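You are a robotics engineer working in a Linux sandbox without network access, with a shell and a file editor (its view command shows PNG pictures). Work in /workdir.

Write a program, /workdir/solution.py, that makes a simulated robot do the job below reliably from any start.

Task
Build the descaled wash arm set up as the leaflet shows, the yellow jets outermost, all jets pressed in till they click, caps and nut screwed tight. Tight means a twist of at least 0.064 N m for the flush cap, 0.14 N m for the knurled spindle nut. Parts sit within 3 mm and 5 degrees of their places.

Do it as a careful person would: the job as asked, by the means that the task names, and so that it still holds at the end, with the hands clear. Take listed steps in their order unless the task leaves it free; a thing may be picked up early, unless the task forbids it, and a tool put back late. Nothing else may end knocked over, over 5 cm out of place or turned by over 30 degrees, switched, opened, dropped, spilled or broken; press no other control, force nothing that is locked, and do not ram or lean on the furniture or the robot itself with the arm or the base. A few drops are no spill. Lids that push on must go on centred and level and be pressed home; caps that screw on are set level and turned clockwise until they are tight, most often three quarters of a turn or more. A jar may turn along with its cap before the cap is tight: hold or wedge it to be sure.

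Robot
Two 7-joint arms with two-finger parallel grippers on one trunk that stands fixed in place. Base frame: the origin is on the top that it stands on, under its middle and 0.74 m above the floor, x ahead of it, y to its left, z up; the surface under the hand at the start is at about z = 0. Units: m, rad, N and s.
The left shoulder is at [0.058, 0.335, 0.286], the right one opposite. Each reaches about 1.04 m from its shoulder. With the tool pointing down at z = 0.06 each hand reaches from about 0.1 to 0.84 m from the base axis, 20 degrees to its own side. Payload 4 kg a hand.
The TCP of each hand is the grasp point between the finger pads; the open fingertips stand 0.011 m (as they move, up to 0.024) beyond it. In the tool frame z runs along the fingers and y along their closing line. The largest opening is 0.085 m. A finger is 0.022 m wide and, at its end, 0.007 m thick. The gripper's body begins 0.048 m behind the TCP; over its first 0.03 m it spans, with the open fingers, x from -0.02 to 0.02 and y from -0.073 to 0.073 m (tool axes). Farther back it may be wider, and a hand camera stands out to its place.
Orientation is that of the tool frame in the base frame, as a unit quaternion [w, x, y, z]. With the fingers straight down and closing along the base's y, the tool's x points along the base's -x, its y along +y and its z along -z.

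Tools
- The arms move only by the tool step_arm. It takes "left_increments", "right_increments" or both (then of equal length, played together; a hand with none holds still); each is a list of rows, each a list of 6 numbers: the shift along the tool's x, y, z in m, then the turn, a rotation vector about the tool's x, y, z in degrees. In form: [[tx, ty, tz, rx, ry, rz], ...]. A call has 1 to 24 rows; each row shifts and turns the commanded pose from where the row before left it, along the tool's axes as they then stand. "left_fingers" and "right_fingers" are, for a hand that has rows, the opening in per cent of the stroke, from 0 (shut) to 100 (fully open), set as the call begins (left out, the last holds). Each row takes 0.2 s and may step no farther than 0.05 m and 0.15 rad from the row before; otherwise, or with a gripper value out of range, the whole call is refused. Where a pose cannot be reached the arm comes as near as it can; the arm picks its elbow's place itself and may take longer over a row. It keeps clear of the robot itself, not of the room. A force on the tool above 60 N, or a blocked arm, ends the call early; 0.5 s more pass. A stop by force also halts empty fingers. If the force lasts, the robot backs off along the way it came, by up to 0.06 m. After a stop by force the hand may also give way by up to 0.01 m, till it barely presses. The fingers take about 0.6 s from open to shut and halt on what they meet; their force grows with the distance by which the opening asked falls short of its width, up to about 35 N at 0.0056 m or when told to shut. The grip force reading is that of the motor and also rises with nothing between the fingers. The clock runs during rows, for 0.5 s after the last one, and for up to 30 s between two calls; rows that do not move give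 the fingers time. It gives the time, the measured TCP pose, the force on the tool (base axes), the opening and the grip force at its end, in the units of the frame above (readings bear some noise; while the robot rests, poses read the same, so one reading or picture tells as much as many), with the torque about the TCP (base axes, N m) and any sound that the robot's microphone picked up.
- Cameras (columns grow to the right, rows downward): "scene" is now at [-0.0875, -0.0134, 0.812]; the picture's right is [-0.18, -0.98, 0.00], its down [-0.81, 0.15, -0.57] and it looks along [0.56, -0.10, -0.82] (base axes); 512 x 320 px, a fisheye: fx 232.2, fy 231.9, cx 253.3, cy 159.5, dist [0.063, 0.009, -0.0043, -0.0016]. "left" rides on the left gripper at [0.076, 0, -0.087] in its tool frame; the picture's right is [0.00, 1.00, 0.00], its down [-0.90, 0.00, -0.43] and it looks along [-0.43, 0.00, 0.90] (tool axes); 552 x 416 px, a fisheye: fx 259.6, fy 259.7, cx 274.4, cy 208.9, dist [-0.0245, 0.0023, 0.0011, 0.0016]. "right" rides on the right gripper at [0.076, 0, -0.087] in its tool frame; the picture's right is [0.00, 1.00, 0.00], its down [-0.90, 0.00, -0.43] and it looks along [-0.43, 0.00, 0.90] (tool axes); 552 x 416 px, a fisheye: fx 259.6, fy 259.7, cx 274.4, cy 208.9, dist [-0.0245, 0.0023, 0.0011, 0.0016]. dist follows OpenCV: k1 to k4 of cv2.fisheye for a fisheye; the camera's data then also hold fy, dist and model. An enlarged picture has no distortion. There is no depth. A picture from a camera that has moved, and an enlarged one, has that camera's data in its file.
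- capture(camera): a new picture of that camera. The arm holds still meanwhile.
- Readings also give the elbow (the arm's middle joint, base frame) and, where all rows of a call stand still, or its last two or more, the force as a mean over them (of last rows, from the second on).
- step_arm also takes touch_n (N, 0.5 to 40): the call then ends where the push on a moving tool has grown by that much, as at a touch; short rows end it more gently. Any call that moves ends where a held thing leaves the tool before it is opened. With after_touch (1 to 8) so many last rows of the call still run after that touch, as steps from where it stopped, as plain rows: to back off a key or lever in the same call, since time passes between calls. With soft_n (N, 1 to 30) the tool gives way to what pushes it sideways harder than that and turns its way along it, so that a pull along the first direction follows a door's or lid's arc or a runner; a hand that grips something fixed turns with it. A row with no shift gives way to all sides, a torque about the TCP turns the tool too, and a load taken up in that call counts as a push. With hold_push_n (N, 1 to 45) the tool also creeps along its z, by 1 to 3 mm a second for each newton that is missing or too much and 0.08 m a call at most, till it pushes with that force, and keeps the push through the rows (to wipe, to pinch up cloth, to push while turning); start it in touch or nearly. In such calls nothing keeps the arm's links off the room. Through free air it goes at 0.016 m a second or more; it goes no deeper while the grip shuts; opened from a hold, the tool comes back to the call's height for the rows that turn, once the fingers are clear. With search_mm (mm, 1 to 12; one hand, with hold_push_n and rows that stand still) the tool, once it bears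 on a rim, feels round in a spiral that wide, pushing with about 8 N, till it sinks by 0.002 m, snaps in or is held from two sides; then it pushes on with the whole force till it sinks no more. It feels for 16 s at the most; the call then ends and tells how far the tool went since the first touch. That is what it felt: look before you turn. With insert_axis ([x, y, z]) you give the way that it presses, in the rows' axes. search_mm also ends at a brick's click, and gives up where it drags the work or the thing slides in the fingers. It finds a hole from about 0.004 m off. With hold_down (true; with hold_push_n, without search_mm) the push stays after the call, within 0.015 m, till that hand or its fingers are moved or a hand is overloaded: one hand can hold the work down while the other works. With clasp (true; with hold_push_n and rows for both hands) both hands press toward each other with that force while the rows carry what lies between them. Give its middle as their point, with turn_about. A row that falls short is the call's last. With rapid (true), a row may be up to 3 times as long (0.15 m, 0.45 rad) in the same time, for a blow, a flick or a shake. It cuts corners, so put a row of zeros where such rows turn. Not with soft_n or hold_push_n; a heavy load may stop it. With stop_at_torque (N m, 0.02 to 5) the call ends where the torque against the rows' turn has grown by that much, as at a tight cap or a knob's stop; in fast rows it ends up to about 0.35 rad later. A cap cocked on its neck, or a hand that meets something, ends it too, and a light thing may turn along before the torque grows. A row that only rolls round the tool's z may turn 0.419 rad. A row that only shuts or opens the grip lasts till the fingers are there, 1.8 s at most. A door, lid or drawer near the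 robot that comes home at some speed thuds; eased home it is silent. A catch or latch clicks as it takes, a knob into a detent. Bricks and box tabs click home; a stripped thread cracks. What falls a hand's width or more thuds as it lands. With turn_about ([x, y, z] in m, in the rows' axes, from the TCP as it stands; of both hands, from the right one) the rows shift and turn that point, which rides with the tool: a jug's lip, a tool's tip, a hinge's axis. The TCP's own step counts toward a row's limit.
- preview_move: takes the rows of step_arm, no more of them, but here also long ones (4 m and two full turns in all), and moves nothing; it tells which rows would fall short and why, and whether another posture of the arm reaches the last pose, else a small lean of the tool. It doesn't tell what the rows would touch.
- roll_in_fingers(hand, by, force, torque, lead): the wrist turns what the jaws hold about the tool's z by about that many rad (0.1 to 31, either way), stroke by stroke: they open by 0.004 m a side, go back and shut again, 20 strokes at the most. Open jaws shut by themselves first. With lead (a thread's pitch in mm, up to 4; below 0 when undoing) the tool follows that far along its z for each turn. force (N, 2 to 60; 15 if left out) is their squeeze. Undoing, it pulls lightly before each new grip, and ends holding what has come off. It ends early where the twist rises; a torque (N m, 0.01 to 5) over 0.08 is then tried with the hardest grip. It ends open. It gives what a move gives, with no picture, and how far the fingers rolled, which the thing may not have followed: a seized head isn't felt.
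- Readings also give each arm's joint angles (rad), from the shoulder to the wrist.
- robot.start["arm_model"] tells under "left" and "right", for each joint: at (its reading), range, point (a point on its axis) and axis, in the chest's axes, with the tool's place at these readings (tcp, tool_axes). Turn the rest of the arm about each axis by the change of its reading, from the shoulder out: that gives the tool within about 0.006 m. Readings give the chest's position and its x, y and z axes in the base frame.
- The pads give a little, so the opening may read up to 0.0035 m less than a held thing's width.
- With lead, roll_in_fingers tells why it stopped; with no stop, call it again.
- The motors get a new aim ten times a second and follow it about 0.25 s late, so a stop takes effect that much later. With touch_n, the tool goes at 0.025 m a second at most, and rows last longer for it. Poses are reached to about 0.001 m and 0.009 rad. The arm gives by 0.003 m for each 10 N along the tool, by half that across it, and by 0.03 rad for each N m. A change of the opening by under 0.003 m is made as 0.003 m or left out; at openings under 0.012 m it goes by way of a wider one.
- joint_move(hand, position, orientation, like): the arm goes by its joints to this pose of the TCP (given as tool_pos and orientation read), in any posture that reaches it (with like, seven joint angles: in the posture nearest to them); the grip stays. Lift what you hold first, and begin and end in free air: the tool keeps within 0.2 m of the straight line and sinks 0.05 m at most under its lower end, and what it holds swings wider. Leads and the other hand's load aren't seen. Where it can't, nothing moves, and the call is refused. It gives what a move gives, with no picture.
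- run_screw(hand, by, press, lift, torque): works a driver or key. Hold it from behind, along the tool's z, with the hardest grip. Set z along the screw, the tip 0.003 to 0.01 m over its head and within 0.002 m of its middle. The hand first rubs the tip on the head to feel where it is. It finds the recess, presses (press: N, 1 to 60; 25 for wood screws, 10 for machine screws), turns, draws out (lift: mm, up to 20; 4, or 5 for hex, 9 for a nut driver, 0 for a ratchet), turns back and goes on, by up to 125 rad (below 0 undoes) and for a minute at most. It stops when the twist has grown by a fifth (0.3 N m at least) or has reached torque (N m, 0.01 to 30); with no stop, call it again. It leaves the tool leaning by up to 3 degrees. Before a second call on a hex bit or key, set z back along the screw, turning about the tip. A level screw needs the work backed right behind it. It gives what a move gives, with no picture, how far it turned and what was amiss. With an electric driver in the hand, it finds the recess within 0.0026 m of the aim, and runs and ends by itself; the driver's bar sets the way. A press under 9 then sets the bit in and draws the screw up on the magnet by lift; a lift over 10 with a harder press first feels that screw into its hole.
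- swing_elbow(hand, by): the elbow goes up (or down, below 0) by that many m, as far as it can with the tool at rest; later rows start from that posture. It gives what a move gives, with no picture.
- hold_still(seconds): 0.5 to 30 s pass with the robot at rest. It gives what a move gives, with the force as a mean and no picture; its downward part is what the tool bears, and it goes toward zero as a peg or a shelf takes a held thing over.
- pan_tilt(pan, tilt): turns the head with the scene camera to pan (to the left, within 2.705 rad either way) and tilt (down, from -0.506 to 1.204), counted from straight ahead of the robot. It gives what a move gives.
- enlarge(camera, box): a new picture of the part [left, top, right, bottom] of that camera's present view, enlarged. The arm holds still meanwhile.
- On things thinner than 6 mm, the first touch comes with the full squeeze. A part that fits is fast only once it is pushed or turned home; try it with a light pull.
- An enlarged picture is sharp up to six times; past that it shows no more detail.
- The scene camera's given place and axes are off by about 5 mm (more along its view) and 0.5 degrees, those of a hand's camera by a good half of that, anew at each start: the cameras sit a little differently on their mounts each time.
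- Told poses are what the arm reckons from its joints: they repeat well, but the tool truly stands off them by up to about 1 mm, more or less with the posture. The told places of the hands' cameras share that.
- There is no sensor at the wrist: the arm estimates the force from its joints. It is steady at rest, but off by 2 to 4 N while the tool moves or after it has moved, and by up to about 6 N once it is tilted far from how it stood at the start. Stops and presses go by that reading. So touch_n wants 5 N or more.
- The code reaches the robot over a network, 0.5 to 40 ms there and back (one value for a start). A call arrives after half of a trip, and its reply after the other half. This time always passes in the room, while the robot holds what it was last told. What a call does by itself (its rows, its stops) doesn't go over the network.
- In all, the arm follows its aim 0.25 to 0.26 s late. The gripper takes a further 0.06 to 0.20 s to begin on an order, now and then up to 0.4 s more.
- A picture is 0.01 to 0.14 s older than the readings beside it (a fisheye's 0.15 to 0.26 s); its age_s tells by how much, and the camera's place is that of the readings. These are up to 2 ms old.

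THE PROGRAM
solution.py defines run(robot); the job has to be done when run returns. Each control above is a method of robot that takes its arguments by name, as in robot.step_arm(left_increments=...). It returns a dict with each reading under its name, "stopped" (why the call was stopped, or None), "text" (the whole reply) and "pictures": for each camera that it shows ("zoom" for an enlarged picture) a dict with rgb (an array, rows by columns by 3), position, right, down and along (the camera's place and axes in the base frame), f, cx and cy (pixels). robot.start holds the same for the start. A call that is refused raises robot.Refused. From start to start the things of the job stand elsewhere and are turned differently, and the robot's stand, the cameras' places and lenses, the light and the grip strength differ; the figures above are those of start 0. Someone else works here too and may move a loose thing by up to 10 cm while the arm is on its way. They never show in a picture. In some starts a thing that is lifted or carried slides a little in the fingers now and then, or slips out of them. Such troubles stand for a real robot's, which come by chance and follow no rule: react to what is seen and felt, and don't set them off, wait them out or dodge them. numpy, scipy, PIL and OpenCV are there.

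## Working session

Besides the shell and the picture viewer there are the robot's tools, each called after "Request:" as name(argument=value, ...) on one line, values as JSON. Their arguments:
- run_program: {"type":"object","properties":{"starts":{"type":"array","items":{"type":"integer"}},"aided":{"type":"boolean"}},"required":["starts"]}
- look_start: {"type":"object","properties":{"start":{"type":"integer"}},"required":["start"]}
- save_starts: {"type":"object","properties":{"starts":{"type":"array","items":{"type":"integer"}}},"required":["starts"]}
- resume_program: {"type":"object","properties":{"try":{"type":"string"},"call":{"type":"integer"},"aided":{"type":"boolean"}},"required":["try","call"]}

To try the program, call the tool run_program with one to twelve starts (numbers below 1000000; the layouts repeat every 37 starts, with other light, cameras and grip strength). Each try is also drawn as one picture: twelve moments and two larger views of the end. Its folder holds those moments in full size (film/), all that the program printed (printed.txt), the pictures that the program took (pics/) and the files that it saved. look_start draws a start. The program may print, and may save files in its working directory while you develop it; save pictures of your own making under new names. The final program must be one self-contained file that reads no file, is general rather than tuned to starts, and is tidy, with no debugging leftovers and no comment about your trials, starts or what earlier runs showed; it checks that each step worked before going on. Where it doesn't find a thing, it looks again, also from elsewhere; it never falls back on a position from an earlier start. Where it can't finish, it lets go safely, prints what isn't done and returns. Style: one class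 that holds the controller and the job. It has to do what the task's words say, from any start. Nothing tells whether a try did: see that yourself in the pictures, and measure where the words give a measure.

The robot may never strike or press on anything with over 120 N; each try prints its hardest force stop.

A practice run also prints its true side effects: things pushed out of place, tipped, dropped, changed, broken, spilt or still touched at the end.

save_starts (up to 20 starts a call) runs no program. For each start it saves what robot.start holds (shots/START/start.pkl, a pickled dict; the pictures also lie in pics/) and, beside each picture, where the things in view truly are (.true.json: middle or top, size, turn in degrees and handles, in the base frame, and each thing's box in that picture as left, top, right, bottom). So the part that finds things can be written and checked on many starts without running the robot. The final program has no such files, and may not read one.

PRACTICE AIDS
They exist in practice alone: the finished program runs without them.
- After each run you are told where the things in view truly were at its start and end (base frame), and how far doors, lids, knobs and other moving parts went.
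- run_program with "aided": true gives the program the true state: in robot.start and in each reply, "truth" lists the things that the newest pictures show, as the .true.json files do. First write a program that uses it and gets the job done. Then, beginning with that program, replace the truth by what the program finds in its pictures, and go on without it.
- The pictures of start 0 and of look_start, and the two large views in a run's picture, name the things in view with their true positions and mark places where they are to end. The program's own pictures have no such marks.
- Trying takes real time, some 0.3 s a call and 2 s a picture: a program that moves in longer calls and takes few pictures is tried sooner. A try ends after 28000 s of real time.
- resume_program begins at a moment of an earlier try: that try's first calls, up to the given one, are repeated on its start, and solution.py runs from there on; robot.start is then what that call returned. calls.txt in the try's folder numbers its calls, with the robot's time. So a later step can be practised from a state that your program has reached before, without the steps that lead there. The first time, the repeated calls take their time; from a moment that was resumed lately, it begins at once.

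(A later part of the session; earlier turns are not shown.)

```bash
cd /workdir; for d in runs/031_*; do echo "## $d"; grep -E "TROUBLE|REFUSED|LEG|SINK|aside done False|DONE|FAILED|JOINT STOP|TEXT.*(slid|left the|thud|crack)" $d/log.txt | cut -c1-330; done
```

```text
## runs/031_start10
[288 567] REFUSED joint_move it found no way there; nothing moved
[288 567] LEG right [1.698, 1.07, 0.906, 1.052, -0.796, 1.344, -1.497] [1.867, 0.566, 0.463, 1.792, 0.113, 1.752, -2.067] now [1.698, 1.07, 0.906, 1.052, -0.796, 1.344, -1.497] other [-2.351, 0.305, 0.468, 1.3, -0.019, 1.602, -1.721]
[290 571] REFUSED joint_move it found no way there; nothing moved
[290 571] LEG right [1.288, 1.093, 1.143, 0.18, -1.325, 1.892, -1.45] [1.232, 0.867, 0.449, 1.268, -0.506, 1.194, -1.31] now [1.288, 1.093, 1.143, 0.18, -1.325, 1.892, -1.45] other [-2.351, 0.305, 0.468, 1.3, -0.019, 1.602, -1.721]
[385] TROUBLE wide arm: the cap is not where it was
[662] TROUBLE red jet: the red jet may have moved
[1001] TROUBLE cap: no cap is found that a hand can take
[1001] TROUBLE cap: no cap is found that a hand can take
[1001] TROUBLE cap: no cap is found that a hand can take
[1001] TROUBLE cap: no cap is found that a hand can take
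[1001] TROUBLE cap: no cap is found that a hand can take
[1001] TROUBLE cap: no cap is found that a hand can take
[1001] TROUBLE cap: no cap is found that a hand can take
[1001] TROUBLE cap: no cap is found that a hand can take
[1001] TROUBLE cap: no cap is found that a hand can take
[1001] TROUBLE cap: no cap is found that a hand can take
    try: s.build(); s.log('DONE cpu %.0f'%(time.process_time()-s.t0)); builtins.print('DONE')
[1001 1737] FAILED
## runs/031_start11
[300 585] REFUSED joint_move it found no way there; nothing moved
[300 585] LEG right [1.415, 0.347, -0.059, 1.983, 0.089, 0.885, 0.562] [0.934, -0.806, -1.278, 2.278, 1.02, 1.922, 0.58] now [1.415, 0.347, -0.059, 1.983, 0.089, 0.885, 0.562] other [2.627, -0.01, -0.572, 1.309, -0.005, 1.595, -0.185]
[453 836] TEXT stopped in row 5 (left hand): the held thing left the tool; the commanded pose is now the measured one
[1181 2343] DONE cpu 87
## runs/031_start12
[458] TROUBLE red jet: the red jet is not where it was
[1146 2026] TEXT stopped in row 5 (left hand): the held thing left the tool; the commanded pose is now the measured one
[1245 2371] DONE cpu 111
## runs/031_start13
[1214 2318] DONE cpu 89
## runs/031_start14
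[66 128] REFUSED joint_move it found no way there; nothing moved
[66 128] LEG right [1.225, -0.063, -0.408, 0.597, -0.168, 0.773, 0.148] [1.538, -0.536, -0.677, 0.882, -0.593, 0.416, -0.255] now [1.225, -0.063, -0.408, 0.597, -0.168, 0.773, 0.148] other [0.62, -0.305, -2.368, 1.3, -0.01, 1.599, 1.463]
[72 140] REFUSED joint_move it found no way there; nothing moved
[72 140] LEG left [0.063, 0.286, -2.615, 1.206, -0.093, 1.557, 1.161] [-0.63, 0.857, -2.913, 1.111, -0.242, 1.528, 0.918] now [0.063, 0.286, -2.615, 1.206, -0.093, 1.557, 1.161] other [1.506, -0.321, -1.562, 1.3, -0.026, 1.602, -0.607]
[73 140] REFUSED joint_move it found no way there; nothing moved
[73 140] LEG left [0.063, 0.286, -2.615, 1.206, -0.093, 1.557, 1.161] [-0.222, 0.915, -2.831, 0.37, -0.137, 1.596, 1.104] now [0.063, 0.286, -2.615, 1.206, -0.093, 1.557, 1.161] other [1.506, -0.321, -1.562, 1.3, -0.026, 1.602, -0.607]
[74 143] LEG left [0.063, 0.286, -2.615, 1.206, -0.093, 1.557, 1.161] [-0.104, 0.988, -2.733, 1.403, -0.091, 1.678, 1.073] now [-0.744, 0.663, -2.251, 1.396, -0.651, 2.007, 1.801] other [1.506, -0.321, -1.562, 1.3, -0.026, 1.602, -0.607]
[436 799] TEXT stopped in row 5 (left hand): the held thing left the tool; the commanded pose is now the measured one
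[734 1240] JOINT STOP stopped (right hand): the held thing left the tool; the commanded pose is now the measured one
[734 1240] TEXT stopped (right hand): the held thing left the tool; the commanded pose is now the measured one
[734 1240] LEG right [0.777, 1.009, 0.325, 0.963, -0.794, 1.566, -0.918] [0.745, 0.987, 0.175, 1.168, -1.007, 1.313, 0.635] now [0.838, 0.902, 0.258, 1.197, -0.84, 1.244, 0.054] other [0.637, -0.309, -2.34, 1.3, -0.021, 1.599, 1.08]
[750] TROUBLE yellow jet: the yellow jet slipped out of the fingers
[1165 2029] TEXT stopped in row 4 (left hand): the held thing left the tool; the commanded pose is now the measured one
[1265 2376] DONE cpu 123
## runs/031_start19
[980 1765] LEG left [2.656, -0.005, -0.546, 1.306, 0.0, 1.6, 0.435] [2.001, 0.007, -0.716, 1.833, -0.62, 1.568, 0.058] now [2.36, -0.002, -0.36, 1.841, -0.627, 1.569, 0.061] other [1.227, -0.307, -2.356, 1.299, -0.016, 1.602, 0.716]
[1230 2326] DONE cpu 91
## runs/031_start2
[216 456] JOINT STOP stopped (right hand): the held thing left the tool; the commanded pose is now the measured one
[216 456] TEXT heard: thud
[216 456] TEXT stopped (right hand): the held thing left the tool; the commanded pose is now the measured one
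[216 456] LEG right [1.583, 0.511, -0.049, 1.658, 0.613, 1.234, -2.182] [1.683, 0.498, 0.398, 1.751, 0.354, 1.265, -2.251] now [1.604, 0.506, 0.065, 1.693, 0.552, 1.236, -2.206] other [0.642, -0.316, -2.327, 1.297, -0.028, 1.604, 0.197]
[231] TROUBLE washer: the washer slipped out of the fingers
[862 1454] REFUSED joint_move it found no way there; nothing moved
[862 1454] LEG left [-2.107, -0.97, 0.066, 0.124, 0.358, -0.813, -0.707] [-2.057, -1.176, 1.228, 0.138, 0.548, 0.433, -0.841] now [-2.107, -0.97, 0.066, 0.124, 0.358, -0.813, -0.707] other [-1.74, 0.297, 0.087, 1.304, -0.024, 1.599, -0.812]
[863 1454] REFUSED joint_move it found no way there; nothing moved
[863 1454] LEG left [-2.107, -0.97, 0.066, 0.124, 0.358, -0.813, -0.707] [-2.043, -1.159, 0.93, 0.133, 0.452, 0.274, -0.817] now [-2.107, -0.97, 0.066, 0.124, 0.358, -0.813, -0.707] other [-1.74, 0.297, 0.087, 1.304, -0.024, 1.599, -0.812]
[1148 2044] TEXT stopped in row 5 (left hand): the held thing left the tool; the commanded pose is now the measured one
[1256 2406] DONE cpu 100
## runs/031_start22
[339] TROUBLE wide arm: the left arm finds no way
[461 858] TEXT stopped in row 5 (left hand): the held thing left the tool; the commanded pose is now the measured one
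[926 1578] REFUSED joint_move it found no way there; nothing moved
[926 1578] LEG left [0.632, -0.307, -2.351, 1.299, -0.016, 1.6, -1.042] [0.353, -0.937, -1.64, 1.389, 0.887, 1.033, -1.803] now [0.632, -0.307, -2.351, 1.299, -0.016, 1.6, -1.042] other [0.874, -0.302, 2.367, 1.306, 0.007, 1.593, -0.871]
[999 1783] REFUSED joint_move it found no way there; nothing moved
[999 1783] LEG right [-1.374, 0.548, -1.073, 2.346, 0.812, 0.681, -0.051] [-1.424, -0.107, -1.724, 1.933, 0.121, 0.887, -0.019] now [-1.374, 0.548, -1.073, 2.346, 0.812, 0.681, -0.051] other [0.625, -0.305, -2.358, 1.299, -0.017, 1.602, 1.515]
[1001 1784] REFUSED joint_move it found no way there; nothing moved
[1001 1784] LEG right [-1.545, 0.433, -1.244, 2.265, 0.576, 0.815, 0.175] [-1.517, -0.153, -1.827, 1.894, 0.019, 0.961, 0.076] now [-1.545, 0.433, -1.244, 2.265, 0.576, 0.815, 0.175] other [0.625, -0.305, -2.358, 1.299, -0.017, 1.602, 1.515]
[1002 1784] REFUSED joint_move it found no way there; nothing moved
[1002 1784] LEG right [-1.545, 0.433, -1.244, 2.265, 0.576, 0.815, 0.175] [-1.503, -0.134, -1.793, 1.858, 0.029, 1.011, 0.073] now [-1.545, 0.433, -1.244, 2.265, 0.576, 0.815, 0.175] other [0.625, -0.305, -2.358, 1.299, -0.017, 1.602, 1.515]
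[1003 1784] REFUSED joint_move it found no way there; nothing moved
[1003 1784] LEG right [-1.545, 0.433, -1.244, 2.265, 0.576, 0.815, 0.175] [-1.503, -0.134, -1.793, 1.858, 0.029, 1.011, 0.073] now [-1.545, 0.433, -1.244, 2.265, 0.576, 0.815, 0.175] other [0.625, -0.305, -2.358, 1.299, -0.017, 1.602, 1.515]
[1003] TROUBLE cap: the right arm finds no way
[1224 2182] TEXT stopped in row 5 (left hand): the held thing left the tool; the commanded pose is now the measured one
[1233] TROUBLE bush: the bush does not sit right
[1385 2602] DONE cpu 105
## runs/031_start23
[329 664] REFUSED joint_move it found no way there; nothing moved
[329 664] LEG left [-1.73, -0.293, 0.347, 0.73, -2.449, -1.658, -2.599] [-1.894, -0.038, 1.07, 1.072, -0.832, -0.654, -1.99] now [-1.73, -0.293, 0.347, 0.73, -2.449, -1.658, -2.599] other [1.653, 0.728, 0.382, 1.655, -0.129, 1.161, -2.665]
[330 664] REFUSED joint_move it found no way there; nothing moved
[330 664] LEG left [-1.73, -0.293, 0.347, 0.73, -2.449, -1.658, -2.599] [-1.869, -0.086, 1.042, 1.18, -1.758, -0.323, -2.483] now [-1.73, -0.293, 0.347, 0.73, -2.449, -1.658, -2.599] other [1.653, 0.728, 0.382, 1.655, -0.129, 1.161, -2.665]
[409] TROUBLE bush: the bush is not where it was
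[471 888] TEXT stopped in row 5 (right hand): the held thing left the tool; the commanded pose is now the measured one
[969 1663] LEG left [0.908, 0.129, -2.25, 0.806, -0.599, 1.632, -0.243] [1.128, 0.572, -2.203, 0.324, -1.181, 1.665, -0.435] now [1.068, 0.508, -1.723, 0.311, -1.709, 1.763, -0.436] other [-1.806, 0.298, -0.01, 1.302, 0.005, 1.597, -1.375]
[1320 2543] DONE cpu 117
## runs/031_start5
[25 57] LEG left [2.611, 0.051, 0.112, 0.745, -0.534, 1.127, 0.284] [2.4, 0.0, -0.8, 1.3, 0.0, 1.6, 0.572] now [2.833, -0.007, -0.374, 1.302, 0.0, 1.606, 0.562] other [0.562, -0.314, 2.335, 1.3, 0.024, 1.6, -2.45]
[441 782] TEXT stopped in row 1 (left hand): the held thing left the tool; the commanded pose is now the measured one
[442 783] TEXT stopped in row 2 (left hand): the held thing left the tool; the commanded pose is now the measured one
[452] TROUBLE bush: the bush is not fast
[475 825] TEXT stopped in row 5 (left hand): the held thing left the tool; the commanded pose is now the measured one
[994] TROUBLE cap: the cap is not where it was
[1238 2184] TEXT stopped in row 1 (right hand): the held thing left the tool; the commanded pose is now the measured one
[1340 2533] DONE cpu 102
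## runs/031_start6
[1 0] REFUSED joint_move it found no way there; nothing moved
[1 0] LEG right [0.674, 0.286, -0.101, 1.401, 0.026, 1.454, 2.368] [1.12, -0.8, -0.748, 1.843, 1.326, 1.781, 2.724] now [0.674, 0.286, -0.101, 1.401, 0.026, 1.454, 2.368] other [1.449, -0.236, 1.066, 1.574, 0.206, 1.677, 2.768]
[465 842] TEXT stopped in row 3 (right hand): the held thing left the tool; the commanded pose is now the measured one
[545 956] JOINT STOP stopped (right hand): the held thing left the tool; the commanded pose is now the measured one
[545 956] TEXT stopped (right hand): the held thing left the tool; the commanded pose is now the measured one
[545 956] LEG right [0.684, 0.672, -0.038, 2.136, 0.384, 1.1, 0.147] [1.143, 0.596, -0.053, 1.903, 0.635, 1.16, -0.977] now [0.799, 0.559, -0.072, 2.082, 0.468, 1.035, -0.265] other [0.935, -0.309, -2.344, 1.302, -0.021, 1.599, 0.079]
[562] TROUBLE red jet: the red jet slipped out of the fingers
[1305 2443] DONE cpu 102
## runs/031_start7
[334] TROUBLE wide arm: the left arm finds no way
[889 1491] REFUSED joint_move it found no way there; nothing moved
[889 1491] LEG right [2.45, -1.066, -2.454, 1.819, 0.003, 1.274, 1.031] [2.773, -1.388, -2.496, 1.18, 1.215, 1.262, 1.972] now [2.45, -1.066, -2.454, 1.819, 0.003, 1.274, 1.031] other [1.405, -0.007, -1.789, 1.297, -0.009, 1.602, -1.112]
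[892 1498] REFUSED joint_move it found no way there; nothing moved
[892 1498] LEG right [2.494, -0.654, -2.002, 0.623, 0.812, 1.1, 2.342] [2.406, -1.248, -1.235, 0.961, 1.326, 1.171, 0.497] now [2.494, -0.654, -2.002, 0.623, 0.812, 1.1, 2.342] other [1.405, -0.007, -1.789, 1.297, -0.009, 1.602, -1.112]
[1132 2026] REFUSED joint_move it found no way there; nothing moved
[1132 2026] LEG right [1.061, -0.295, -0.429, 1.494, 0.407, 1.531, 1.066] [0.763, -0.936, -0.862, 1.274, 0.514, 1.805, 1.178] now [1.061, -0.295, -0.429, 1.494, 0.407, 1.531, 1.066] other [1.367, 0.002, -1.845, 1.3, 0.007, 1.597, -2.468]
[1198 2117] TEXT stopped in row 5 (left hand): the held thing left the tool; the commanded pose is now the measured one
[1299 2466] DONE cpu 102
```

```bash
cd /workdir; grep -nE "spot|ASIDE|aside done|TROUBLE|measure cap|take cap" runs/031_start10/log.txt | cut -c1-220 | head -70; grep -n -i "force" runs/031_start6/calls.txt | head; grep -n -iE "stop" runs/031_start6/calls.txt | cut -c1-200 | head -40
```

```text
5:[98 193] spot yellow jet 0.76 [25, 26] (-56.1 -391.9 10.0|1.00 0.06 0.00 y-45.74) TRUE (-56.8 -391.9 9.5|1.00 0.07 0.00 y4.09)[0.0, 0.019]
6:[105 208] spot red jet 0.78 [27, 28] (76.1 -238.8 18.3|-0.95 0.32 0.00 y-18.70) TRUE (67.3 -222.6 17.5|-0.34 -0.94 0.00 y70.09)[0.008, 0.027]
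7:[111 218] spot red jet 0.76 [29, 30] (157.1 -239.9 17.8|0.98 -0.22 0.01 y41.52) TRUE (171.6 -229.9 17.5|-0.21 -0.98 0.00 y78.09)[0.008, 0.027]
8:[117 227] spot red jet 0.73 [31, 32] (-108.5 -133.5 9.2|0.34 -0.94 0.00 y-44.36) TRUE (-109.7 -133.8 9.5|0.34 -0.94 0.00 y-69.91)[0.0, 0.019]
9:[125 239] spot yellow jet 0.75 [33, 34] (-66.9 -7.6 9.8|0.75 0.66 0.00 y43.91) TRUE (-68.2 -7.7 9.5|0.74 0.67 0.00 y42.09)[0.0, 0.019]
10:[135 259] spot spacer 0.87 [35, 36] (289.5 361.0 0.2|-0.01 -0.00 1.00 y0.09) TRUE (288.9 360.6 0.0|0.00 0.00 1.00 y0.09)[0.0, 0.024]
11:[142 279] spot bush 0.80 [37, 38] (144.5 300.6 7.6|-0.00 -0.00 1.00 y78.32) TRUE (144.0 300.4 8.5|0.00 0.00 1.00 y0.09)[0.008, 0.035]
12:[150 294] spot bush 0.83 [39, 40] (3.8 79.1 9.1|-0.00 -0.00 1.00 y-62.39) TRUE (3.3 79.1 10.5|0.00 0.00 1.00 y0.09)[0.01, 0.037]
13:[157 307] spot red jet 0.71 [41, 42] (257.6 -409.0 9.4|-0.83 0.55 -0.00 y-38.34) TRUE (257.1 -408.5 9.5|-0.84 0.54 0.00 y-32.91)[0.0, 0.019]
14:[163 317] spot cap 0.81 [43, 44] (120.2 -402.2 0.1|0.00 -0.00 1.00 y0.09) TRUE (119.1 -401.7 0.0|0.00 0.00 1.00 y0.09)[0.0, 0.018]
15:[171 333] spot washer 0.92 [45, 46] (-183.6 155.1 -1.4|0.01 0.03 1.00 y-88.26) TRUE (-183.8 155.8 0.0|0.00 0.00 1.00 y0.09)[0.0, 0.008]
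16:[178 349] spot cap 0.78 [47, 48] (-16.2 -81.8 9.4|0.00 0.00 1.00 y0.09) TRUE (-16.4 -80.9 10.0|0.00 0.00 1.00 y0.09)[0.01, 0.028]
17:[184 361] spot cap 0.33 [49, 50] (150.6 220.6 14.8|0.00 1.00 -0.05 y89.97) TRUE (-16.4 -80.9 10.0|0.00 0.00 1.00 y0.09)[0.01, 0.028]
18:[193 383] spot washer 0.12 [51, 52] (-190.7 -226.4 15.5|-0.88 -0.43 0.19 y26.16) TRUE (-183.8 155.8 0.0|0.00 0.00 1.00 y0.09)[0.0, 0.008]
19:[200 398] spot washer 0.91 [53, 54] (147.8 449.3 -0.2|-0.00 -0.02 1.00 y-35.19) TRUE (146.7 449.4 0.0|0.00 0.00 1.00 y0.09)[0.0, 0.008]
20:[209 418] spot washer 0.08 [55, 56] (-114.9 -515.5 15.3|-0.96 0.29 0.01 y-15.96) TRUE (-183.8 155.8 0.0|0.00 0.00 1.00 y0.09)[0.0, 0.008]
21:[219 441] spot nut 0.06 [57, 58] (-168.4 -166.9 24.3|0.02 0.50 -0.86 y83.25) TRUE (-12.1 362.1 8.0|0.00 0.00 1.00 y0.09)[0.008, 0.03]
22:[229 465] spot nut 0.77 [59, 60] (-11.2 361.5 7.9|0.00 0.02 1.00 y0.10) TRUE (-12.1 362.1 8.0|0.00 0.00 1.00 y0.09)[0.008, 0.03]
37:[271 536] ASIDE yellow jet (-66.9 -7.6 9.8|0.75 0.66 0.00 y43.91)
47:[307 598] aside done True
48:[307 598] ASIDE bush (3.8 79.1 9.1|-0.00 -0.00 1.00 y-62.39)
55:[342 657] aside done True
56:[342 657] ASIDE cap (-16.2 -81.8 9.4|0.00 0.00 1.00 y0.09)
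57:[342 657] take cap right (0, 1) open 44.2 cost 0.4 (-16.2 -81.8 9.4|0.00 0.00 1.00 y0.09)
58:[362 692] measure cap False sup 0.10 v[73, 74] (-16.2 -81.8 9.4|0.00 0.00 1.00 y0.09) TRUE (-1.3 -114.9 10.0|0.00 0.00 1.00 y0.09)[0.01, 0.028]
59:[370 708] measure cap False sup 0.17 v[75, 76] (-16.2 -81.8 9.4|0.00 0.00 1.00 y0.09) TRUE (-1.3 -114.9 10.0|0.00 0.00 1.00 y0.09)[0.01, 0.028]
61:[385 730] spot cap 0.66 [80, 81] (0.2 -115.0 9.9|-0.00 0.00 1.00 y48.88) TRUE (-1.3 -114.9 10.0|0.00 0.00 1.00 y0.09)[0.01, 0.028]
63:[385] TROUBLE wide arm: the cap is not where it was
65:[385 730] ASIDE cap (0.2 -115.0 9.9|-0.00 0.00 1.00 y48.88)
66:[385 730] take cap right (15, 0) open 44.2 cost 0.8 (0.2 -115.0 9.9|-0.00 0.00 1.00 y48.88)
71:[418 784] measure cap True sup 0.81 v[84, 85] (200.0 -179.0 0.4|-0.01 0.00 1.00 y-14.82) TRUE (198.8 -178.6 0.0|0.00 0.00 1.00 y0.09)[0.0, 0.018]
72:[418 784] aside done True
127:[662] TROUBLE red jet: the red jet may have moved
162:[846 1434] ASIDE yellow jet (250.4 -309.5 9.7|0.87 -0.49 0.00 y-30.92)
169:[882 1489] aside done True
181:[950 1590] take cap right (0, 1) open 44.2 cost 0.8 (200.0 -179.0 0.4|-0.01 0.00 1.00 y-14.82)
193:[1001 1737] measure cap True sup 0.79 v[128, 129] (-0.3 -177.6 58.4|0.00 -0.00 1.00 y0.00) TRUE (-1.2 -177.9 58.0|0.00 0.00 1.00 y0.09)[0.058, 0.076]
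195:[1001] TROUBLE cap: no cap is found that a hand can take
197:[1001] TROUBLE cap: no cap is found that a hand can take
199:[1001] TROUBLE cap: no cap is found that a hand can take
201:[1001] TROUBLE cap: no cap is found that a hand can take
203:[1001] TROUBLE cap: no cap is found that a hand can take
205:[1001] TROUBLE cap: no cap is found that a hand can take
207:[1001] TROUBLE cap: no cap is found that a hand can take
209:[1001] TROUBLE cap: no cap is found that a hand can take
211:[1001] TROUBLE cap: no cap is found that a hand can take
213:[1001] TROUBLE cap: no cap is found that a hand can take
```

```bash
cd /workdir; grep -E "pressed" runs/031_*/log.txt | cut -c1-200 | awk '{print}' | head -120
```

```text
runs/031_start10/log.txt:[536 947] pressed True 97.6:0 96.4:0 95.4:-1 93.3:1 91.8:0 89.6:-0 89.2:1 88.1:6 87.5:10 86.5:14 85.7:16 85.2:18 83.9:22 83.1:24 81.3:25 79.6:26 78.1:25 76.6:25 74.2:26 73.0:2
runs/031_start10/log.txt:[588 1025] pressed True 95.3:0 93.8:0 91.3:1 89.5:0 88.1:1 88.0:6 87.8:12 87.6:16 87.4:20 86.5:26
runs/031_start10/log.txt:[644 1104] pressed True 94.2:-0 91.9:-0 90.3:-1 88.7:1 88.3:6 88.2:10 87.9:16 87.5:19 86.8:22
runs/031_start10/log.txt:[721 1243] pressed True 94.5:0 92.5:0 91.3:1 88.7:1 87.7:1 85.6:1 85.6:4 85.5:6 85.5:9 85.4:13 85.4:16 85.3:18 85.3:21 84.2:23
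runs/031_start10/log.txt:[775 1328] pressed True 96.0:0 94.2:-0 92.2:-0 90.8:-0 88.4:-1 88.1:2 88.0:8 87.9:11 86.6:15
runs/031_start10/log.txt:[840 1421] pressed True 94.8:-0 93.5:-0 92.2:0 89.8:0 88.1:-0 86.8:0 85.4:2 85.3:4 85.2:8 85.2:11 85.1:15 85.1:16 85.0:20 84.9:23 84.7:25 84.0:28
runs/031_start10/log.txt:[940 1570] pressed True 97.0:-1 96.6:-1 94.5:-0 93.3:-0 91.3:-0 88.6:-1 88.4:-0 88.1:2 88.1:4 88.0:6 87.9:7 87.3:9 87.4:11 87.3:12 87.2:14 87.2:15 86.5:17
runs/031_start11/log.txt:[455 840] pressed True 96.9:0 95.7:1 93.6:1 92.7:1 90.6:0 88.9:2 88.5:4 88.3:6 87.3:9 86.5:11 85.3:13 85.1:14 84.0:17 83.1:18 82.9:20 80.2:20 78.1:21 76.8:23 75.0:22 73.6:22 7
runs/031_start11/log.txt:[516 942] pressed True 94.7:0 93.5:0 92.0:1 90.0:1 88.2:1 87.0:1 85.4:2 85.2:8 85.1:14 85.0:18 84.1:21
runs/031_start11/log.txt:[573 1022] pressed True 94.6:0 93.5:-1 92.2:0 90.0:2 88.4:1 86.9:-0 85.5:0 85.4:4 85.3:9 85.2:15 85.1:18 83.9:22
runs/031_start11/log.txt:[628 1098] pressed True 93.5:-1 94.5:-0 92.2:0 90.5:2 88.9:0 86.8:2 85.6:2 85.2:7 85.1:12 85.0:18 84.9:25 83.8:30
runs/031_start11/log.txt:[675 1170] pressed True 93.9:-1 94.0:-0 91.7:-0 90.4:0 88.1:0 86.9:-1 85.6:1 85.5:5 85.4:10 85.3:12 85.1:17 84.0:20
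runs/031_start11/log.txt:[743 1272] pressed True 95.4:1 94.4:2 93.5:3 90.4:2 89.7:2 87.3:2 86.0:3 85.5:5 85.4:8 85.3:10 85.3:11 84.1:13
runs/031_start11/log.txt:[802 1374] pressed True 94.2:-2 94.1:-1 91.8:-1 90.5:-1 88.1:-1 86.8:0 85.4:2 85.3:6 85.2:11 85.1:13 83.9:15
runs/031_start11/log.txt:[1089 1976] pressed True 150.1:-0 151.8:-0 149.5:1 148.4:-1 146.4:-0 144.6:1 143.4:3 142.9:5 142.0:6 141.1:9 140.3:12 138.9:13 138.7:17 137.4:18 136.9:22 135.5:24 133.9:24 132
runs/031_start12/log.txt:[416 780] pressed True 93.4:2 92.1:1 90.7:1 88.8:1 88.4:5 87.7:7 86.8:9 85.7:13 84.7:15 84.1:18 83.0:20 82.6:24 79.9:24 78.5:25 76.5:24 75.2:26 73.3:25 72.5:29 72.5:34 72.4:37
runs/031_start12/log.txt:[520 941] pressed True 96.6:-2 95.5:-2 92.6:-1 91.8:-1 89.2:-1 88.2:-1 88.2:1 88.1:3 88.1:4 88.1:6 88.0:8 87.9:11 87.8:11 87.7:13 87.5:15 87.5:16 87.4:18 87.4:20 86.6:23
runs/031_start12/log.txt:[610 1084] pressed True 94.3:1 94.3:0 92.1:1 90.1:2 88.0:1 86.8:1 85.3:4 85.3:7 85.1:13 85.0:19 84.3:19
runs/031_start12/log.txt:[697 1224] pressed True 95.1:-0 96.8:-2 95.1:-2 92.7:-2 91.9:-2 89.1:-2 88.2:-1 88.1:1 88.0:2 88.0:4 87.9:6 87.8:8 87.5:10 87.3:11 87.1:13 86.7:14
runs/031_start12/log.txt:[783 1355] pressed True 94.9:2 93.7:2 92.7:2 90.5:2 88.9:1 86.7:1 85.5:2 85.4:6 85.3:12 85.2:14 85.1:20 84.2:22
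runs/031_start12/log.txt:[837 1429] pressed True 96.6:2 95.1:3 92.7:2 91.4:2 89.5:2 88.0:2 87.8:8 87.7:11 86.6:14
runs/031_start12/log.txt:[893 1505] pressed True 95.6:0 94.6:2 93.3:2 91.1:2 89.9:2 87.7:2 85.8:1 85.5:4 85.4:9 85.3:11 85.1:16 84.1:20
runs/031_start12/log.txt:[1148 2029] pressed True 150.7:-0 151.7:-0 149.5:1 148.1:1 146.0:1 144.8:1 143.5:3 143.2:6 141.9:10 141.4:14 140.9:17 140.0:19 139.6:23 138.6:26 137.5:27 137.1:29 136.2:31 134
runs/031_start13/log.txt:[475 859] pressed True 98.3:2 96.3:2 95.0:2 92.8:2 91.1:2 88.9:2 88.8:4 87.5:7 86.3:9 85.6:11 84.5:13 83.0:16 82.2:17 80.2:14 78.0:16 77.4:17 75.1:16 72.7:14 72.6:21 72.6:24 7
runs/031_start13/log.txt:[530 939] pressed True 95.1:0 94.4:2 92.8:2 90.5:2 88.4:2 87.2:2 85.6:4 85.5:7 85.4:11 85.4:14 85.2:19 84.2:21
runs/031_start13/log.txt:[583 1010] pressed True 94.2:2 93.0:1 91.0:1 89.5:1 87.2:1 85.9:1 85.6:6 85.5:9 85.4:15 85.1:21 85.0:24 84.0:27
runs/031_start13/log.txt:[643 1105] pressed True 95.1:2 95.0:2 92.7:2 90.7:2 89.1:2 86.7:1 85.7:1 85.3:6 85.3:9 85.2:15 85.0:20 83.9:21
runs/031_start13/log.txt:[704 1185] pressed True 94.6:2 93.4:1 91.3:2 89.8:2 87.7:1 86.3:1 85.3:3 85.2:6 85.1:9 85.3:12 85.2:16 85.1:19 84.9:21 84.1:24
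runs/031_start13/log.txt:[761 1267] pressed True 94.1:1 95.1:1 92.9:2 91.1:1 89.2:1 87.3:0 85.9:0 85.4:4 85.1:9 85.0:15 84.9:18 84.0:22
runs/031_start13/log.txt:[852 1410] pressed True 96.8:0 96.7:0 94.5:1 92.9:1 90.8:1 88.8:1 87.8:4 87.7:8 87.5:14 87.4:21 87.3:23 86.3:27
runs/031_start13/log.txt:[1105 1952] pressed True 135.9:-1 135.1:-0 132.8:-0 131.4:0 129.4:2 128.0:0 127.5:5 127.5:8 127.5:12 127.3:17 127.3:22 127.3:24 127.3:29 127.2:34 127.2:38 127.2:41 127.3:46
runs/031_start14/log.txt:[438 802] pressed True 97.1:-1 97.0:-1 95.0:0 93.1:-0 91.9:-0 89.6:-0 88.7:1 87.9:4 86.6:4 85.7:5 85.2:9 84.1:12 83.3:14 82.1:16 80.6:17 79.1:17 76.8:17 75.3:16 74.2:18 72.5:1
runs/031_start14/log.txt:[497 879] pressed True 93.6:1 93.7:1 92.7:1 90.2:0 89.0:1 86.8:1 85.3:4 85.3:7 85.1:12 85.1:15 85.0:20 84.0:22
runs/031_start14/log.txt:[558 968] pressed True 94.9:-0 94.8:-1 92.6:0 91.2:0 89.2:0 87.6:1 85.4:-0 85.3:2 85.2:5 85.2:9 85.1:13 85.1:15 85.0:19 84.9:23 84.0:26
runs/031_start14/log.txt:[615 1049] pressed True 94.5:0 94.4:0 92.8:1 91.2:-0 89.0:-0 87.9:0 85.9:0 85.4:3 85.3:8 85.2:14 85.1:20 85.0:22 83.8:25
runs/031_start14/log.txt:[672 1129] pressed True 94.4:2 93.3:1 90.5:1 88.7:2 87.5:1 85.6:1 85.5:5 85.4:7 85.4:11 85.3:15 85.3:17 85.0:21 84.9:24 83.9:27
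runs/031_start14/log.txt:[831 1390] pressed True 94.9:0 93.4:0 92.4:-1 90.2:-0 89.3:-1 86.8:0 85.4:1 85.3:3 85.2:5 85.2:7 85.1:10 85.0:12 85.0:14 84.6:16 84.0:18
runs/031_start14/log.txt:[917 1528] pressed True 92.1:0 91.0:0 88.4:-0 87.3:0 85.3:0 85.2:3 85.2:5 85.1:8 85.0:12 84.9:13 83.9:15
runs/031_start14/log.txt:[1168 2032] pressed True 152.1:0 151.0:-0 149.7:-0 147.8:-0 145.5:-1 144.4:-1 143.2:1 143.2:4 142.7:8 142.0:12 141.7:13 140.5:17 139.9:19 138.9:22 138.5:24 137.9:26 137.3:28 1
runs/031_start19/log.txt:[403 720] pressed True 96.3:0 95.6:0 94.1:0 92.6:-1 90.2:1 89.1:1 88.5:3 88.5:6 87.9:10 87.9:13 86.1:12 85.8:16 85.5:18 84.6:18 84.4:22 83.8:24 83.6:27 81.5:27 80.0:29 79.0:29
runs/031_start19/log.txt:[469 807] pressed True 94.1:-0 94.8:-0 93.0:0 91.9:0 89.4:-0 88.2:0 85.5:1 85.4:2 85.3:6 85.3:10 85.2:12 85.3:16 85.2:18 85.1:22 85.0:23 84.1:25
runs/031_start19/log.txt:[536 917] pressed True 96.0:-1 94.4:0 92.3:1 91.5:1 89.3:3 87.8:2 85.9:2 85.8:8 85.7:13 85.6:16 85.5:21 84.5:24
runs/031_start19/log.txt:[593 1006] pressed True 95.2:1 94.1:2 92.9:2 90.8:1 88.7:1 87.0:2 85.9:5 85.8:9 85.6:14 85.4:21 84.5:22
runs/031_start19/log.txt:[680 1125] pressed True 95.5:1 93.8:1 92.7:2 90.7:3 89.1:2 87.1:2 86.1:2 85.9:6 85.8:10 85.7:12 85.4:17 85.3:22 85.2:24 84.3:26
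runs/031_start19/log.txt:[731 1192] pressed True 97.5:3 96.4:3 94.7:3 92.6:3 91.5:2 88.9:2 88.2:2 88.1:7 87.9:13 87.9:19 86.7:20
runs/031_start19/log.txt:[817 1323] pressed True 95.6:1 95.4:0 93.2:2 91.7:2 89.6:2 87.5:2 86.3:2 85.9:6 85.8:9 85.7:13 85.6:18 85.5:21 85.4:25 84.4:29
runs/031_start19/log.txt:[1129 1967] pressed True 135.6:0 135.6:1 134.4:-0 131.9:1 130.8:-1 128.6:0 127.5:2 127.4:4 127.4:8 127.4:12 127.4:15 127.4:17 127.4:21 127.3:24 127.3:28 127.3:32 127.3:33 127.
runs/031_start2/log.txt:[427 782] pressed True 96.5:1 96.4:1 95.3:1 93.4:2 92.1:2 90.1:3 88.5:5 88.5:9 88.4:13 88.4:18 85.8:14 85.4:18 84.7:20 84.3:23 83.0:23 82.6:28 81.8:29 79.9:27 78.0:28 76.7:29 7
runs/031_start2/log.txt:[491 867] pressed True 95.9:0 94.5:0 92.1:1 91.3:0 88.5:-0 87.5:-0 85.3:-1 84.8:1 84.6:6 84.5:10 84.5:12 84.4:16 84.3:20 83.4:23
runs/031_start2/log.txt:[552 966] pressed True 95.0:1 94.7:1 92.3:1 90.4:1 88.7:1 86.7:2 85.7:2 85.3:6 85.3:9 85.1:13 84.1:16
runs/031_start2/log.txt:[648 1114] pressed True 94.8:1 94.9:0 92.7:1 91.5:1 89.1:1 87.9:2 85.5:2 84.8:4 84.7:6 84.6:10 84.5:14 84.3:17 83.5:20
runs/031_start2/log.txt:[732 1242] pressed True 94.4:-0 94.7:1 91.9:2 90.6:1 88.8:1 86.7:2 85.5:2 84.7:5 84.6:10 84.5:12 83.5:17
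runs/031_start2/log.txt:[789 1333] pressed True 96.5:2 96.5:1 94.1:2 92.4:2 90.7:2 88.7:3 87.2:3 85.5:3 85.2:9 85.2:12 85.0:18 83.9:20
runs/031_start2/log.txt:[848 1424] pressed True 93.3:2 93.4:0 91.6:0 89.8:0 88.2:-0 86.0:-1 84.6:1 84.4:5 84.2:11 83.6:12
runs/031_start2/log.txt:[1150 2046] pressed True 148.9:-1 148.4:-1 146.1:0 144.8:-0 142.4:1 141.3:0 140.7:4 140.7:7 139.9:10 138.8:13 138.1:15 137.2:19 136.5:20 134.7:20 132.9:20 131.5:20 129.6:20 127
runs/031_start22/log.txt:[463 861] pressed True 95.9:-2 96.0:-1 93.6:-1 91.5:-2 90.4:-2 88.3:-2 88.1:2 88.1:5 87.2:8 86.8:11 86.1:13 85.2:15 84.4:18 83.8:20 82.9:22 81.3:23 79.9:23 77.1:22 75.7:23 74.
runs/031_start22/log.txt:[522 952] pressed True 93.7:0 95.0:-1 92.5:0 91.1:0 88.5:1 87.6:1 85.5:2 85.4:5 85.3:10 85.3:12 85.2:16 85.3:20 85.2:22 84.2:25
runs/031_start22/log.txt:[585 1045] pressed True 94.8:2 95.0:2 92.4:1 90.6:0 89.4:2 87.4:2 85.1:2 84.6:4 84.6:10 84.5:12 84.4:16 84.3:21 84.2:23 83.3:26
runs/031_start22/log.txt:[680 1203] pressed True 95.3:1 94.1:0 93.1:0 90.7:0 88.9:0 87.5:0 85.6:1 85.5:4 85.4:8 85.4:10 85.3:14 85.3:17 84.3:20
runs/031_start22/log.txt:[770 1333] pressed True 95.3:-0 93.5:0 92.1:0 90.8:0 88.8:0 86.7:0 85.6:3 85.5:6 85.4:12 85.2:18 85.2:21 84.3:24
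runs/031_start22/log.txt:[830 1434] pressed True 94.5:1 93.4:0 92.0:0 89.9:-0 88.9:-1 86.3:0 85.3:1 84.6:4 84.5:9 84.3:15 83.3:19
runs/031_start22/log.txt:[916 1555] pressed True 93.9:0 92.9:0 90.7:1 88.7:1 87.6:0 85.3:-0 84.6:4 84.5:7 84.5:9 84.4:13 83.4:14
runs/031_start22/log.txt:[1226 2184] pressed True 151.2:1 151.3:0 150.3:-0 147.6:0 146.7:1 144.2:1 143.5:3 143.3:5 142.9:9 142.1:11 141.4:15 140.7:17 140.1:20 138.2:18 138.0:23 137.3:24 136.3:26 135.4
runs/031_start22/log.txt:[1260 2225] pressed True 143.6:-0 143.7:0 141.6:1 140.1:0 137.5:1 136.8:1 135.2:2 135.2:6 135.1:10 135.1:15 135.1:20 135.0:23 134.4:25 133.3:27 130.9:27 129.0:27 127.4:27 127.
runs/031_start23/log.txt:[473 892] pressed True 95.2:-0 94.4:0 92.6:0 90.3:2 89.1:1 87.3:1 86.2:4 86.1:9 85.3:10 84.0:11 83.2:14 81.4:13 79.5:14 77.8:13 76.0:14 74.0:13 72.7:13 72.7:18 72.7:23 72.6:26
runs/031_start23/log.txt:[534 980] pressed True 94.5:-1 94.5:-1 92.2:-1 90.0:0 88.6:-1 86.4:0 85.2:0 85.1:4 85.0:9 84.9:15 85.3:18 84.2:22
runs/031_start23/log.txt:[588 1056] pressed True 95.9:-1 95.8:-1 93.5:0 91.4:-0 90.1:2 88.1:-0 85.9:-1 85.6:3 85.5:7 85.4:10 85.2:14 84.5:17
runs/031_start23/log.txt:[691 1235] pressed True 94.4:2 93.5:1 91.8:1 89.6:1 87.7:-0 86.1:2 85.2:4 85.1:8 85.0:12 84.9:17 84.7:23 84.0:26
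runs/031_start23/log.txt:[779 1364] pressed True 94.8:-1 95.1:0 93.0:2 91.6:2 89.4:0 88.4:-1 86.1:0 85.6:4 85.7:7 85.6:11 85.5:13 84.3:14
runs/031_start23/log.txt:[830 1442] pressed True 93.0:1 91.8:-1 89.8:-1 87.8:1 85.7:-0 85.2:1 85.1:8 84.9:11 83.9:15
runs/031_start23/log.txt:[923 1580] pressed True 94.7:1 95.9:-0 93.9:1 92.4:1 90.4:1 89.3:1 86.9:1 85.4:3 85.4:7 85.2:12 85.1:17 85.1:20 84.9:25 84.1:28
runs/031_start23/log.txt:[1220 2204] pressed True 151.3:1 150.7:1 148.9:1 147.0:2 145.6:2 143.2:2 142.3:4 141.8:6 141.3:11 140.9:12 140.2:14 139.3:16 138.3:19 137.6:21 136.7:22 134.1:22 132.7:22 131.0
runs/031_start5/log.txt:[444 786] pressed False 93.5:2 91.0:2 89.0:1 87.7:2 87.0:5 86.9:8 86.8:10 85.5:10 85.2:13 84.6:16 83.6:17 82.9:19 81.4:20 79.2:20 78.2:20 75.5:18 73.8:20 72.6:20 72.6:24 72.5:2
runs/031_start5/log.txt:[477 829] pressed True 81.3:2 81.4:2 79.1:2 77.4:2 75.3:2 74.3:2 72.9:5 72.9:8 72.9:10 72.9:14 72.9:18 72.8:22 72.8:24 72.7:28 72.7:32 72.7:35 72.7:37 72.6:41 72.6:45
runs/031_start5/log.txt:[539 921] pressed True 94.3:2 94.1:1 91.9:2 90.9:2 88.2:2 87.2:2 85.6:3 85.5:6 85.5:9 85.4:12 85.3:14 85.3:18 85.1:20 84.9:23 84.8:25 84.2:28
runs/031_start5/log.txt:[603 1017] pressed True 94.4:1 94.1:1 92.3:2 91.1:3 88.7:2 87.8:2 85.6:3 85.5:7 85.5:9 85.4:13 85.3:17 85.2:21 85.3:23 85.2:27 84.3:31
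runs/031_start5/log.txt:[666 1122] pressed True 94.2:-0 94.0:-1 91.9:-1 90.1:-1 88.6:0 86.6:-1 85.5:2 85.4:7 85.3:14 85.2:22 85.1:24 84.2:28
runs/031_start5/log.txt:[754 1247] pressed True 94.2:0 94.7:-0 93.0:0 91.0:0 89.7:-0 87.2:-1 86.2:-1 85.6:3 85.5:7 85.4:12 85.3:14 84.3:18
runs/031_start5/log.txt:[809 1328] pressed True 97.3:1 96.6:1 95.0:1 93.0:1 91.4:1 89.4:1 88.2:1 87.7:7 87.7:10 86.7:15
runs/031_start5/log.txt:[903 1475] pressed True 95.2:2 93.7:2 92.5:2 89.9:2 88.5:2 86.3:2 85.8:4 85.7:7 85.6:12 85.5:16 85.1:18 84.0:20
runs/031_start5/log.txt:[1240 2187] pressed True 136.3:-1 135.2:-0 132.9:-1 131.9:-2 129.7:-1 128.0:-1 127.5:2 127.5:7 127.5:13 127.4:20 127.4:22 127.4:27 127.3:33 127.1:39 127.1:48
runs/031_start6/log.txt:[467 845] pressed True 95.2:-1 95.3:-1 94.0:-1 91.6:-1 90.7:-2 88.9:0 88.9:3 88.8:8 88.1:9 87.6:12 86.8:14 85.9:16 85.6:19 84.8:20 84.7:23 83.6:26 83.0:28 80.7:26 78.9:25 76.6:
runs/031_start6/log.txt:[526 923] pressed True 94.3:0 93.5:1 91.3:1 90.1:0 88.1:-1 86.5:0 86.4:4 86.3:8 86.3:11 86.2:15 86.1:19 86.0:23 85.1:24
runs/031_start6/log.txt:[616 1056] pressed True 94.1:-1 92.6:-1 91.7:-1 89.4:-1 88.4:-1 86.4:1 86.3:3 86.2:7 86.1:11 86.1:12 86.1:15 86.0:19 85.9:21 84.9:24
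runs/031_start6/log.txt:[671 1133] pressed True 95.3:-1 94.2:-0 91.7:-0 89.9:-1 88.7:-0 86.7:0 86.5:4 86.4:8 86.3:11 85.4:14
runs/031_start6/log.txt:[759 1257] pressed True 94.8:-1 95.0:-1 93.8:-1 91.8:-0 89.8:0 88.4:-0 86.4:-0 86.3:2 86.2:4 86.1:8 86.0:11 85.2:14
runs/031_start6/log.txt:[813 1333] pressed True 95.7:0 94.6:-1 92.6:-0 91.5:-1 89.3:-0 87.0:0 86.6:3 86.5:6 86.3:12 85.2:15
runs/031_start6/log.txt:[904 1460] pressed True 95.1:-1 93.9:-1 92.4:-2 89.8:-2 89.2:-2 86.6:-1 86.4:2 86.3:4 86.3:6 86.2:8 86.2:11 86.1:14 86.1:17 86.1:19 85.9:22 85.0:24
runs/031_start6/log.txt:[1168 2027] pressed True 136.6:1 137.3:0 135.3:2 133.5:2 132.2:2 129.9:2 127.9:2 127.8:5 127.8:11 127.6:16 127.6:22 127.6:24 127.5:30 127.5:35 127.4:41 127.4:44
runs/031_start7/log.txt:[518 907] pressed True 94.5:-1 93.6:0 91.2:0 89.6:-0 88.5:1 88.5:4 88.0:8 87.2:9 86.4:11 86.0:11 84.7:13 84.1:15 83.3:16 82.9:19 80.9:18 79.1:18 77.5:18 75.7:18 74.0:19 72.9:22
runs/031_start7/log.txt:[582 1006] pressed True 93.4:1 93.2:0 91.1:1 88.9:1 87.4:0 85.3:2 84.4:4 84.3:8 84.2:15 84.0:21 83.2:25
runs/031_start7/log.txt:[645 1102] pressed True 95.5:1 94.1:0 91.7:0 90.1:0 89.1:-0 86.8:0 85.5:3 85.4:6 85.3:9 85.2:14 85.1:16 84.4:19
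runs/031_start7/log.txt:[706 1199] pressed True 93.3:1 94.1:0 92.0:1 90.3:0 88.3:0 86.2:0 85.8:1 85.6:6 84.4:11 103.7:1
runs/031_start7/log.txt:[793 1327] pressed True 95.4:-0 95.6:-1 93.3:0 91.7:1 89.5:2 87.2:2 86.3:2 86.0:6 85.9:8 85.8:14 85.7:18 84.8:20
runs/031_start7/log.txt:[859 1426] pressed True 95.1:2 94.7:2 92.2:2 90.9:2 89.3:2 86.9:-0 85.9:-0 85.7:3 85.7:6 85.7:7 85.6:10 85.5:13 85.4:16 85.4:17 85.2:20 85.1:22 84.4:25
runs/031_start7/log.txt:[932 1555] pressed True 94.8:2 94.6:1 92.1:0 91.0:1 89.0:0 86.6:0 86.2:3 85.8:8 85.8:10 85.7:14 84.8:16
runs/031_start7/log.txt:[1200 2120] pressed True 152.1:1 152.2:0 150.1:-1 148.7:-0 146.4:-0 145.3:-0 143.4:2 142.3:3 141.8:5 140.8:7 139.4:9 138.7:10 137.9:12 136.6:12 135.0:11 132.2:11 130.8:13 129.3
```

```bash
cd /workdir; grep -E "pressed" runs/031_start22/log.txt | tail -2; sed -n 1,5p runs/031_start6/calls.txt | cut -c1-300; ls runs/031_start6 | grep -v pkl; grep -nE "stop|F \[" runs/031_start6/log.txt | awk 'length<400' | grep -E "stop" | cut -c1-260 | head -60; sed -n 193,197p runs/031_start10/log.txt
```

```text
[1226 2184] pressed True 151.2:1 151.3:0 150.3:-0 147.6:0 146.7:1 144.2:1 143.5:3 143.3:5 142.9:9 142.1:11 141.4:15 140.7:17 140.1:20 138.2:18 138.0:23 137.3:24 136.3:26 135.4:28 135.3:33 135.2:38 135.1:43
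[1260 2225] pressed True 143.6:-0 143.7:0 141.6:1 140.1:0 137.5:1 136.8:1 135.2:2 135.2:6 135.1:10 135.1:15 135.1:20 135.0:23 134.4:25 133.3:27 130.9:27 129.0:27 127.4:27 127.4:30 127.3:35 127.3:39 127.3:44
1 3.8 s joint_move
2 7.9 s joint_move
3 10.7 s joint_move
4 16.1 s joint_move
5 17.2 s step_arm
calls.txt
film
film.png
log.txt
pics
printed.txt
solution.py
79:[430 810]    lower to 43.0 left 15.0 (0.7 -0.4 58.0|-0.00 -0.00 1.00 y-15.06) F [-0.2 -1.7 -0.9] stop
80:[465 842] TEXT stopped in row 3 (right hand): the held thing left the tool; the commanded pose is now the measured one
97:[545 956] JOINT STOP stopped (right hand): the held thing left the tool; the commanded pose is now the measured one
98:[545 956] TEXT stopped (right hand): the held thing left the tool; the commanded pose is now the measured one
181:[942 1523]    lower to 57.0 left 4.7 (0.4 -178.8 61.7|-0.00 -0.00 1.00 y75.31) F [ 1.8 -0.3  1.8] stop
182:[943 1525]    step_arm None stopped in row 4 (left hand): the torque grew by the amount asked; the (1.0 -178.2 88.8|-0.00 0.01 -1.00 y29.66) F [1.  0.2 3.2] M [-0.1, 0.09, 0.08] q [ 1.02  0.66 -0.17  1.7   0.15  0.81 -1.78]
196:[997 1685]    step_arm None stopped in row 5 (right hand): the force on the tool passed its limit  (-6.3 173.1 83.3|-0.01 -0.03 -1.00 y45.68) F [-1.  -2.3  1.7] M [0.54, 0.1, -0.16] q [ 1.72  1.26  1.37  1.1  -1.19  1.57 -3.  ]
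269:[1279 2200]    lower to 136.0 left 9.4 (-0.0 0.1 145.4|-0.01 0.00 1.00 y-29.75) F [-1.2 -2.3 -0.2] stop
[1001 1737] measure cap True sup 0.79 v[128, 129] (-0.3 -177.6 58.4|0.00 -0.00 1.00 y0.00) TRUE (-1.2 -177.9 58.0|0.00 0.00 1.00 y0.09)[0.058, 0.076]
[1001 1737] === STEP cap (-0.9 178.1 58.0|0.00 0.00 1.00 y0.00) cpu 102
[1001] TROUBLE cap: no cap is found that a hand can take
[1001 1737] === STEP cap (-0.9 178.1 58.0|0.00 0.00 1.00 y0.00) cpu 102
[1001] TROUBLE cap: no cap is found that a hand can take
```

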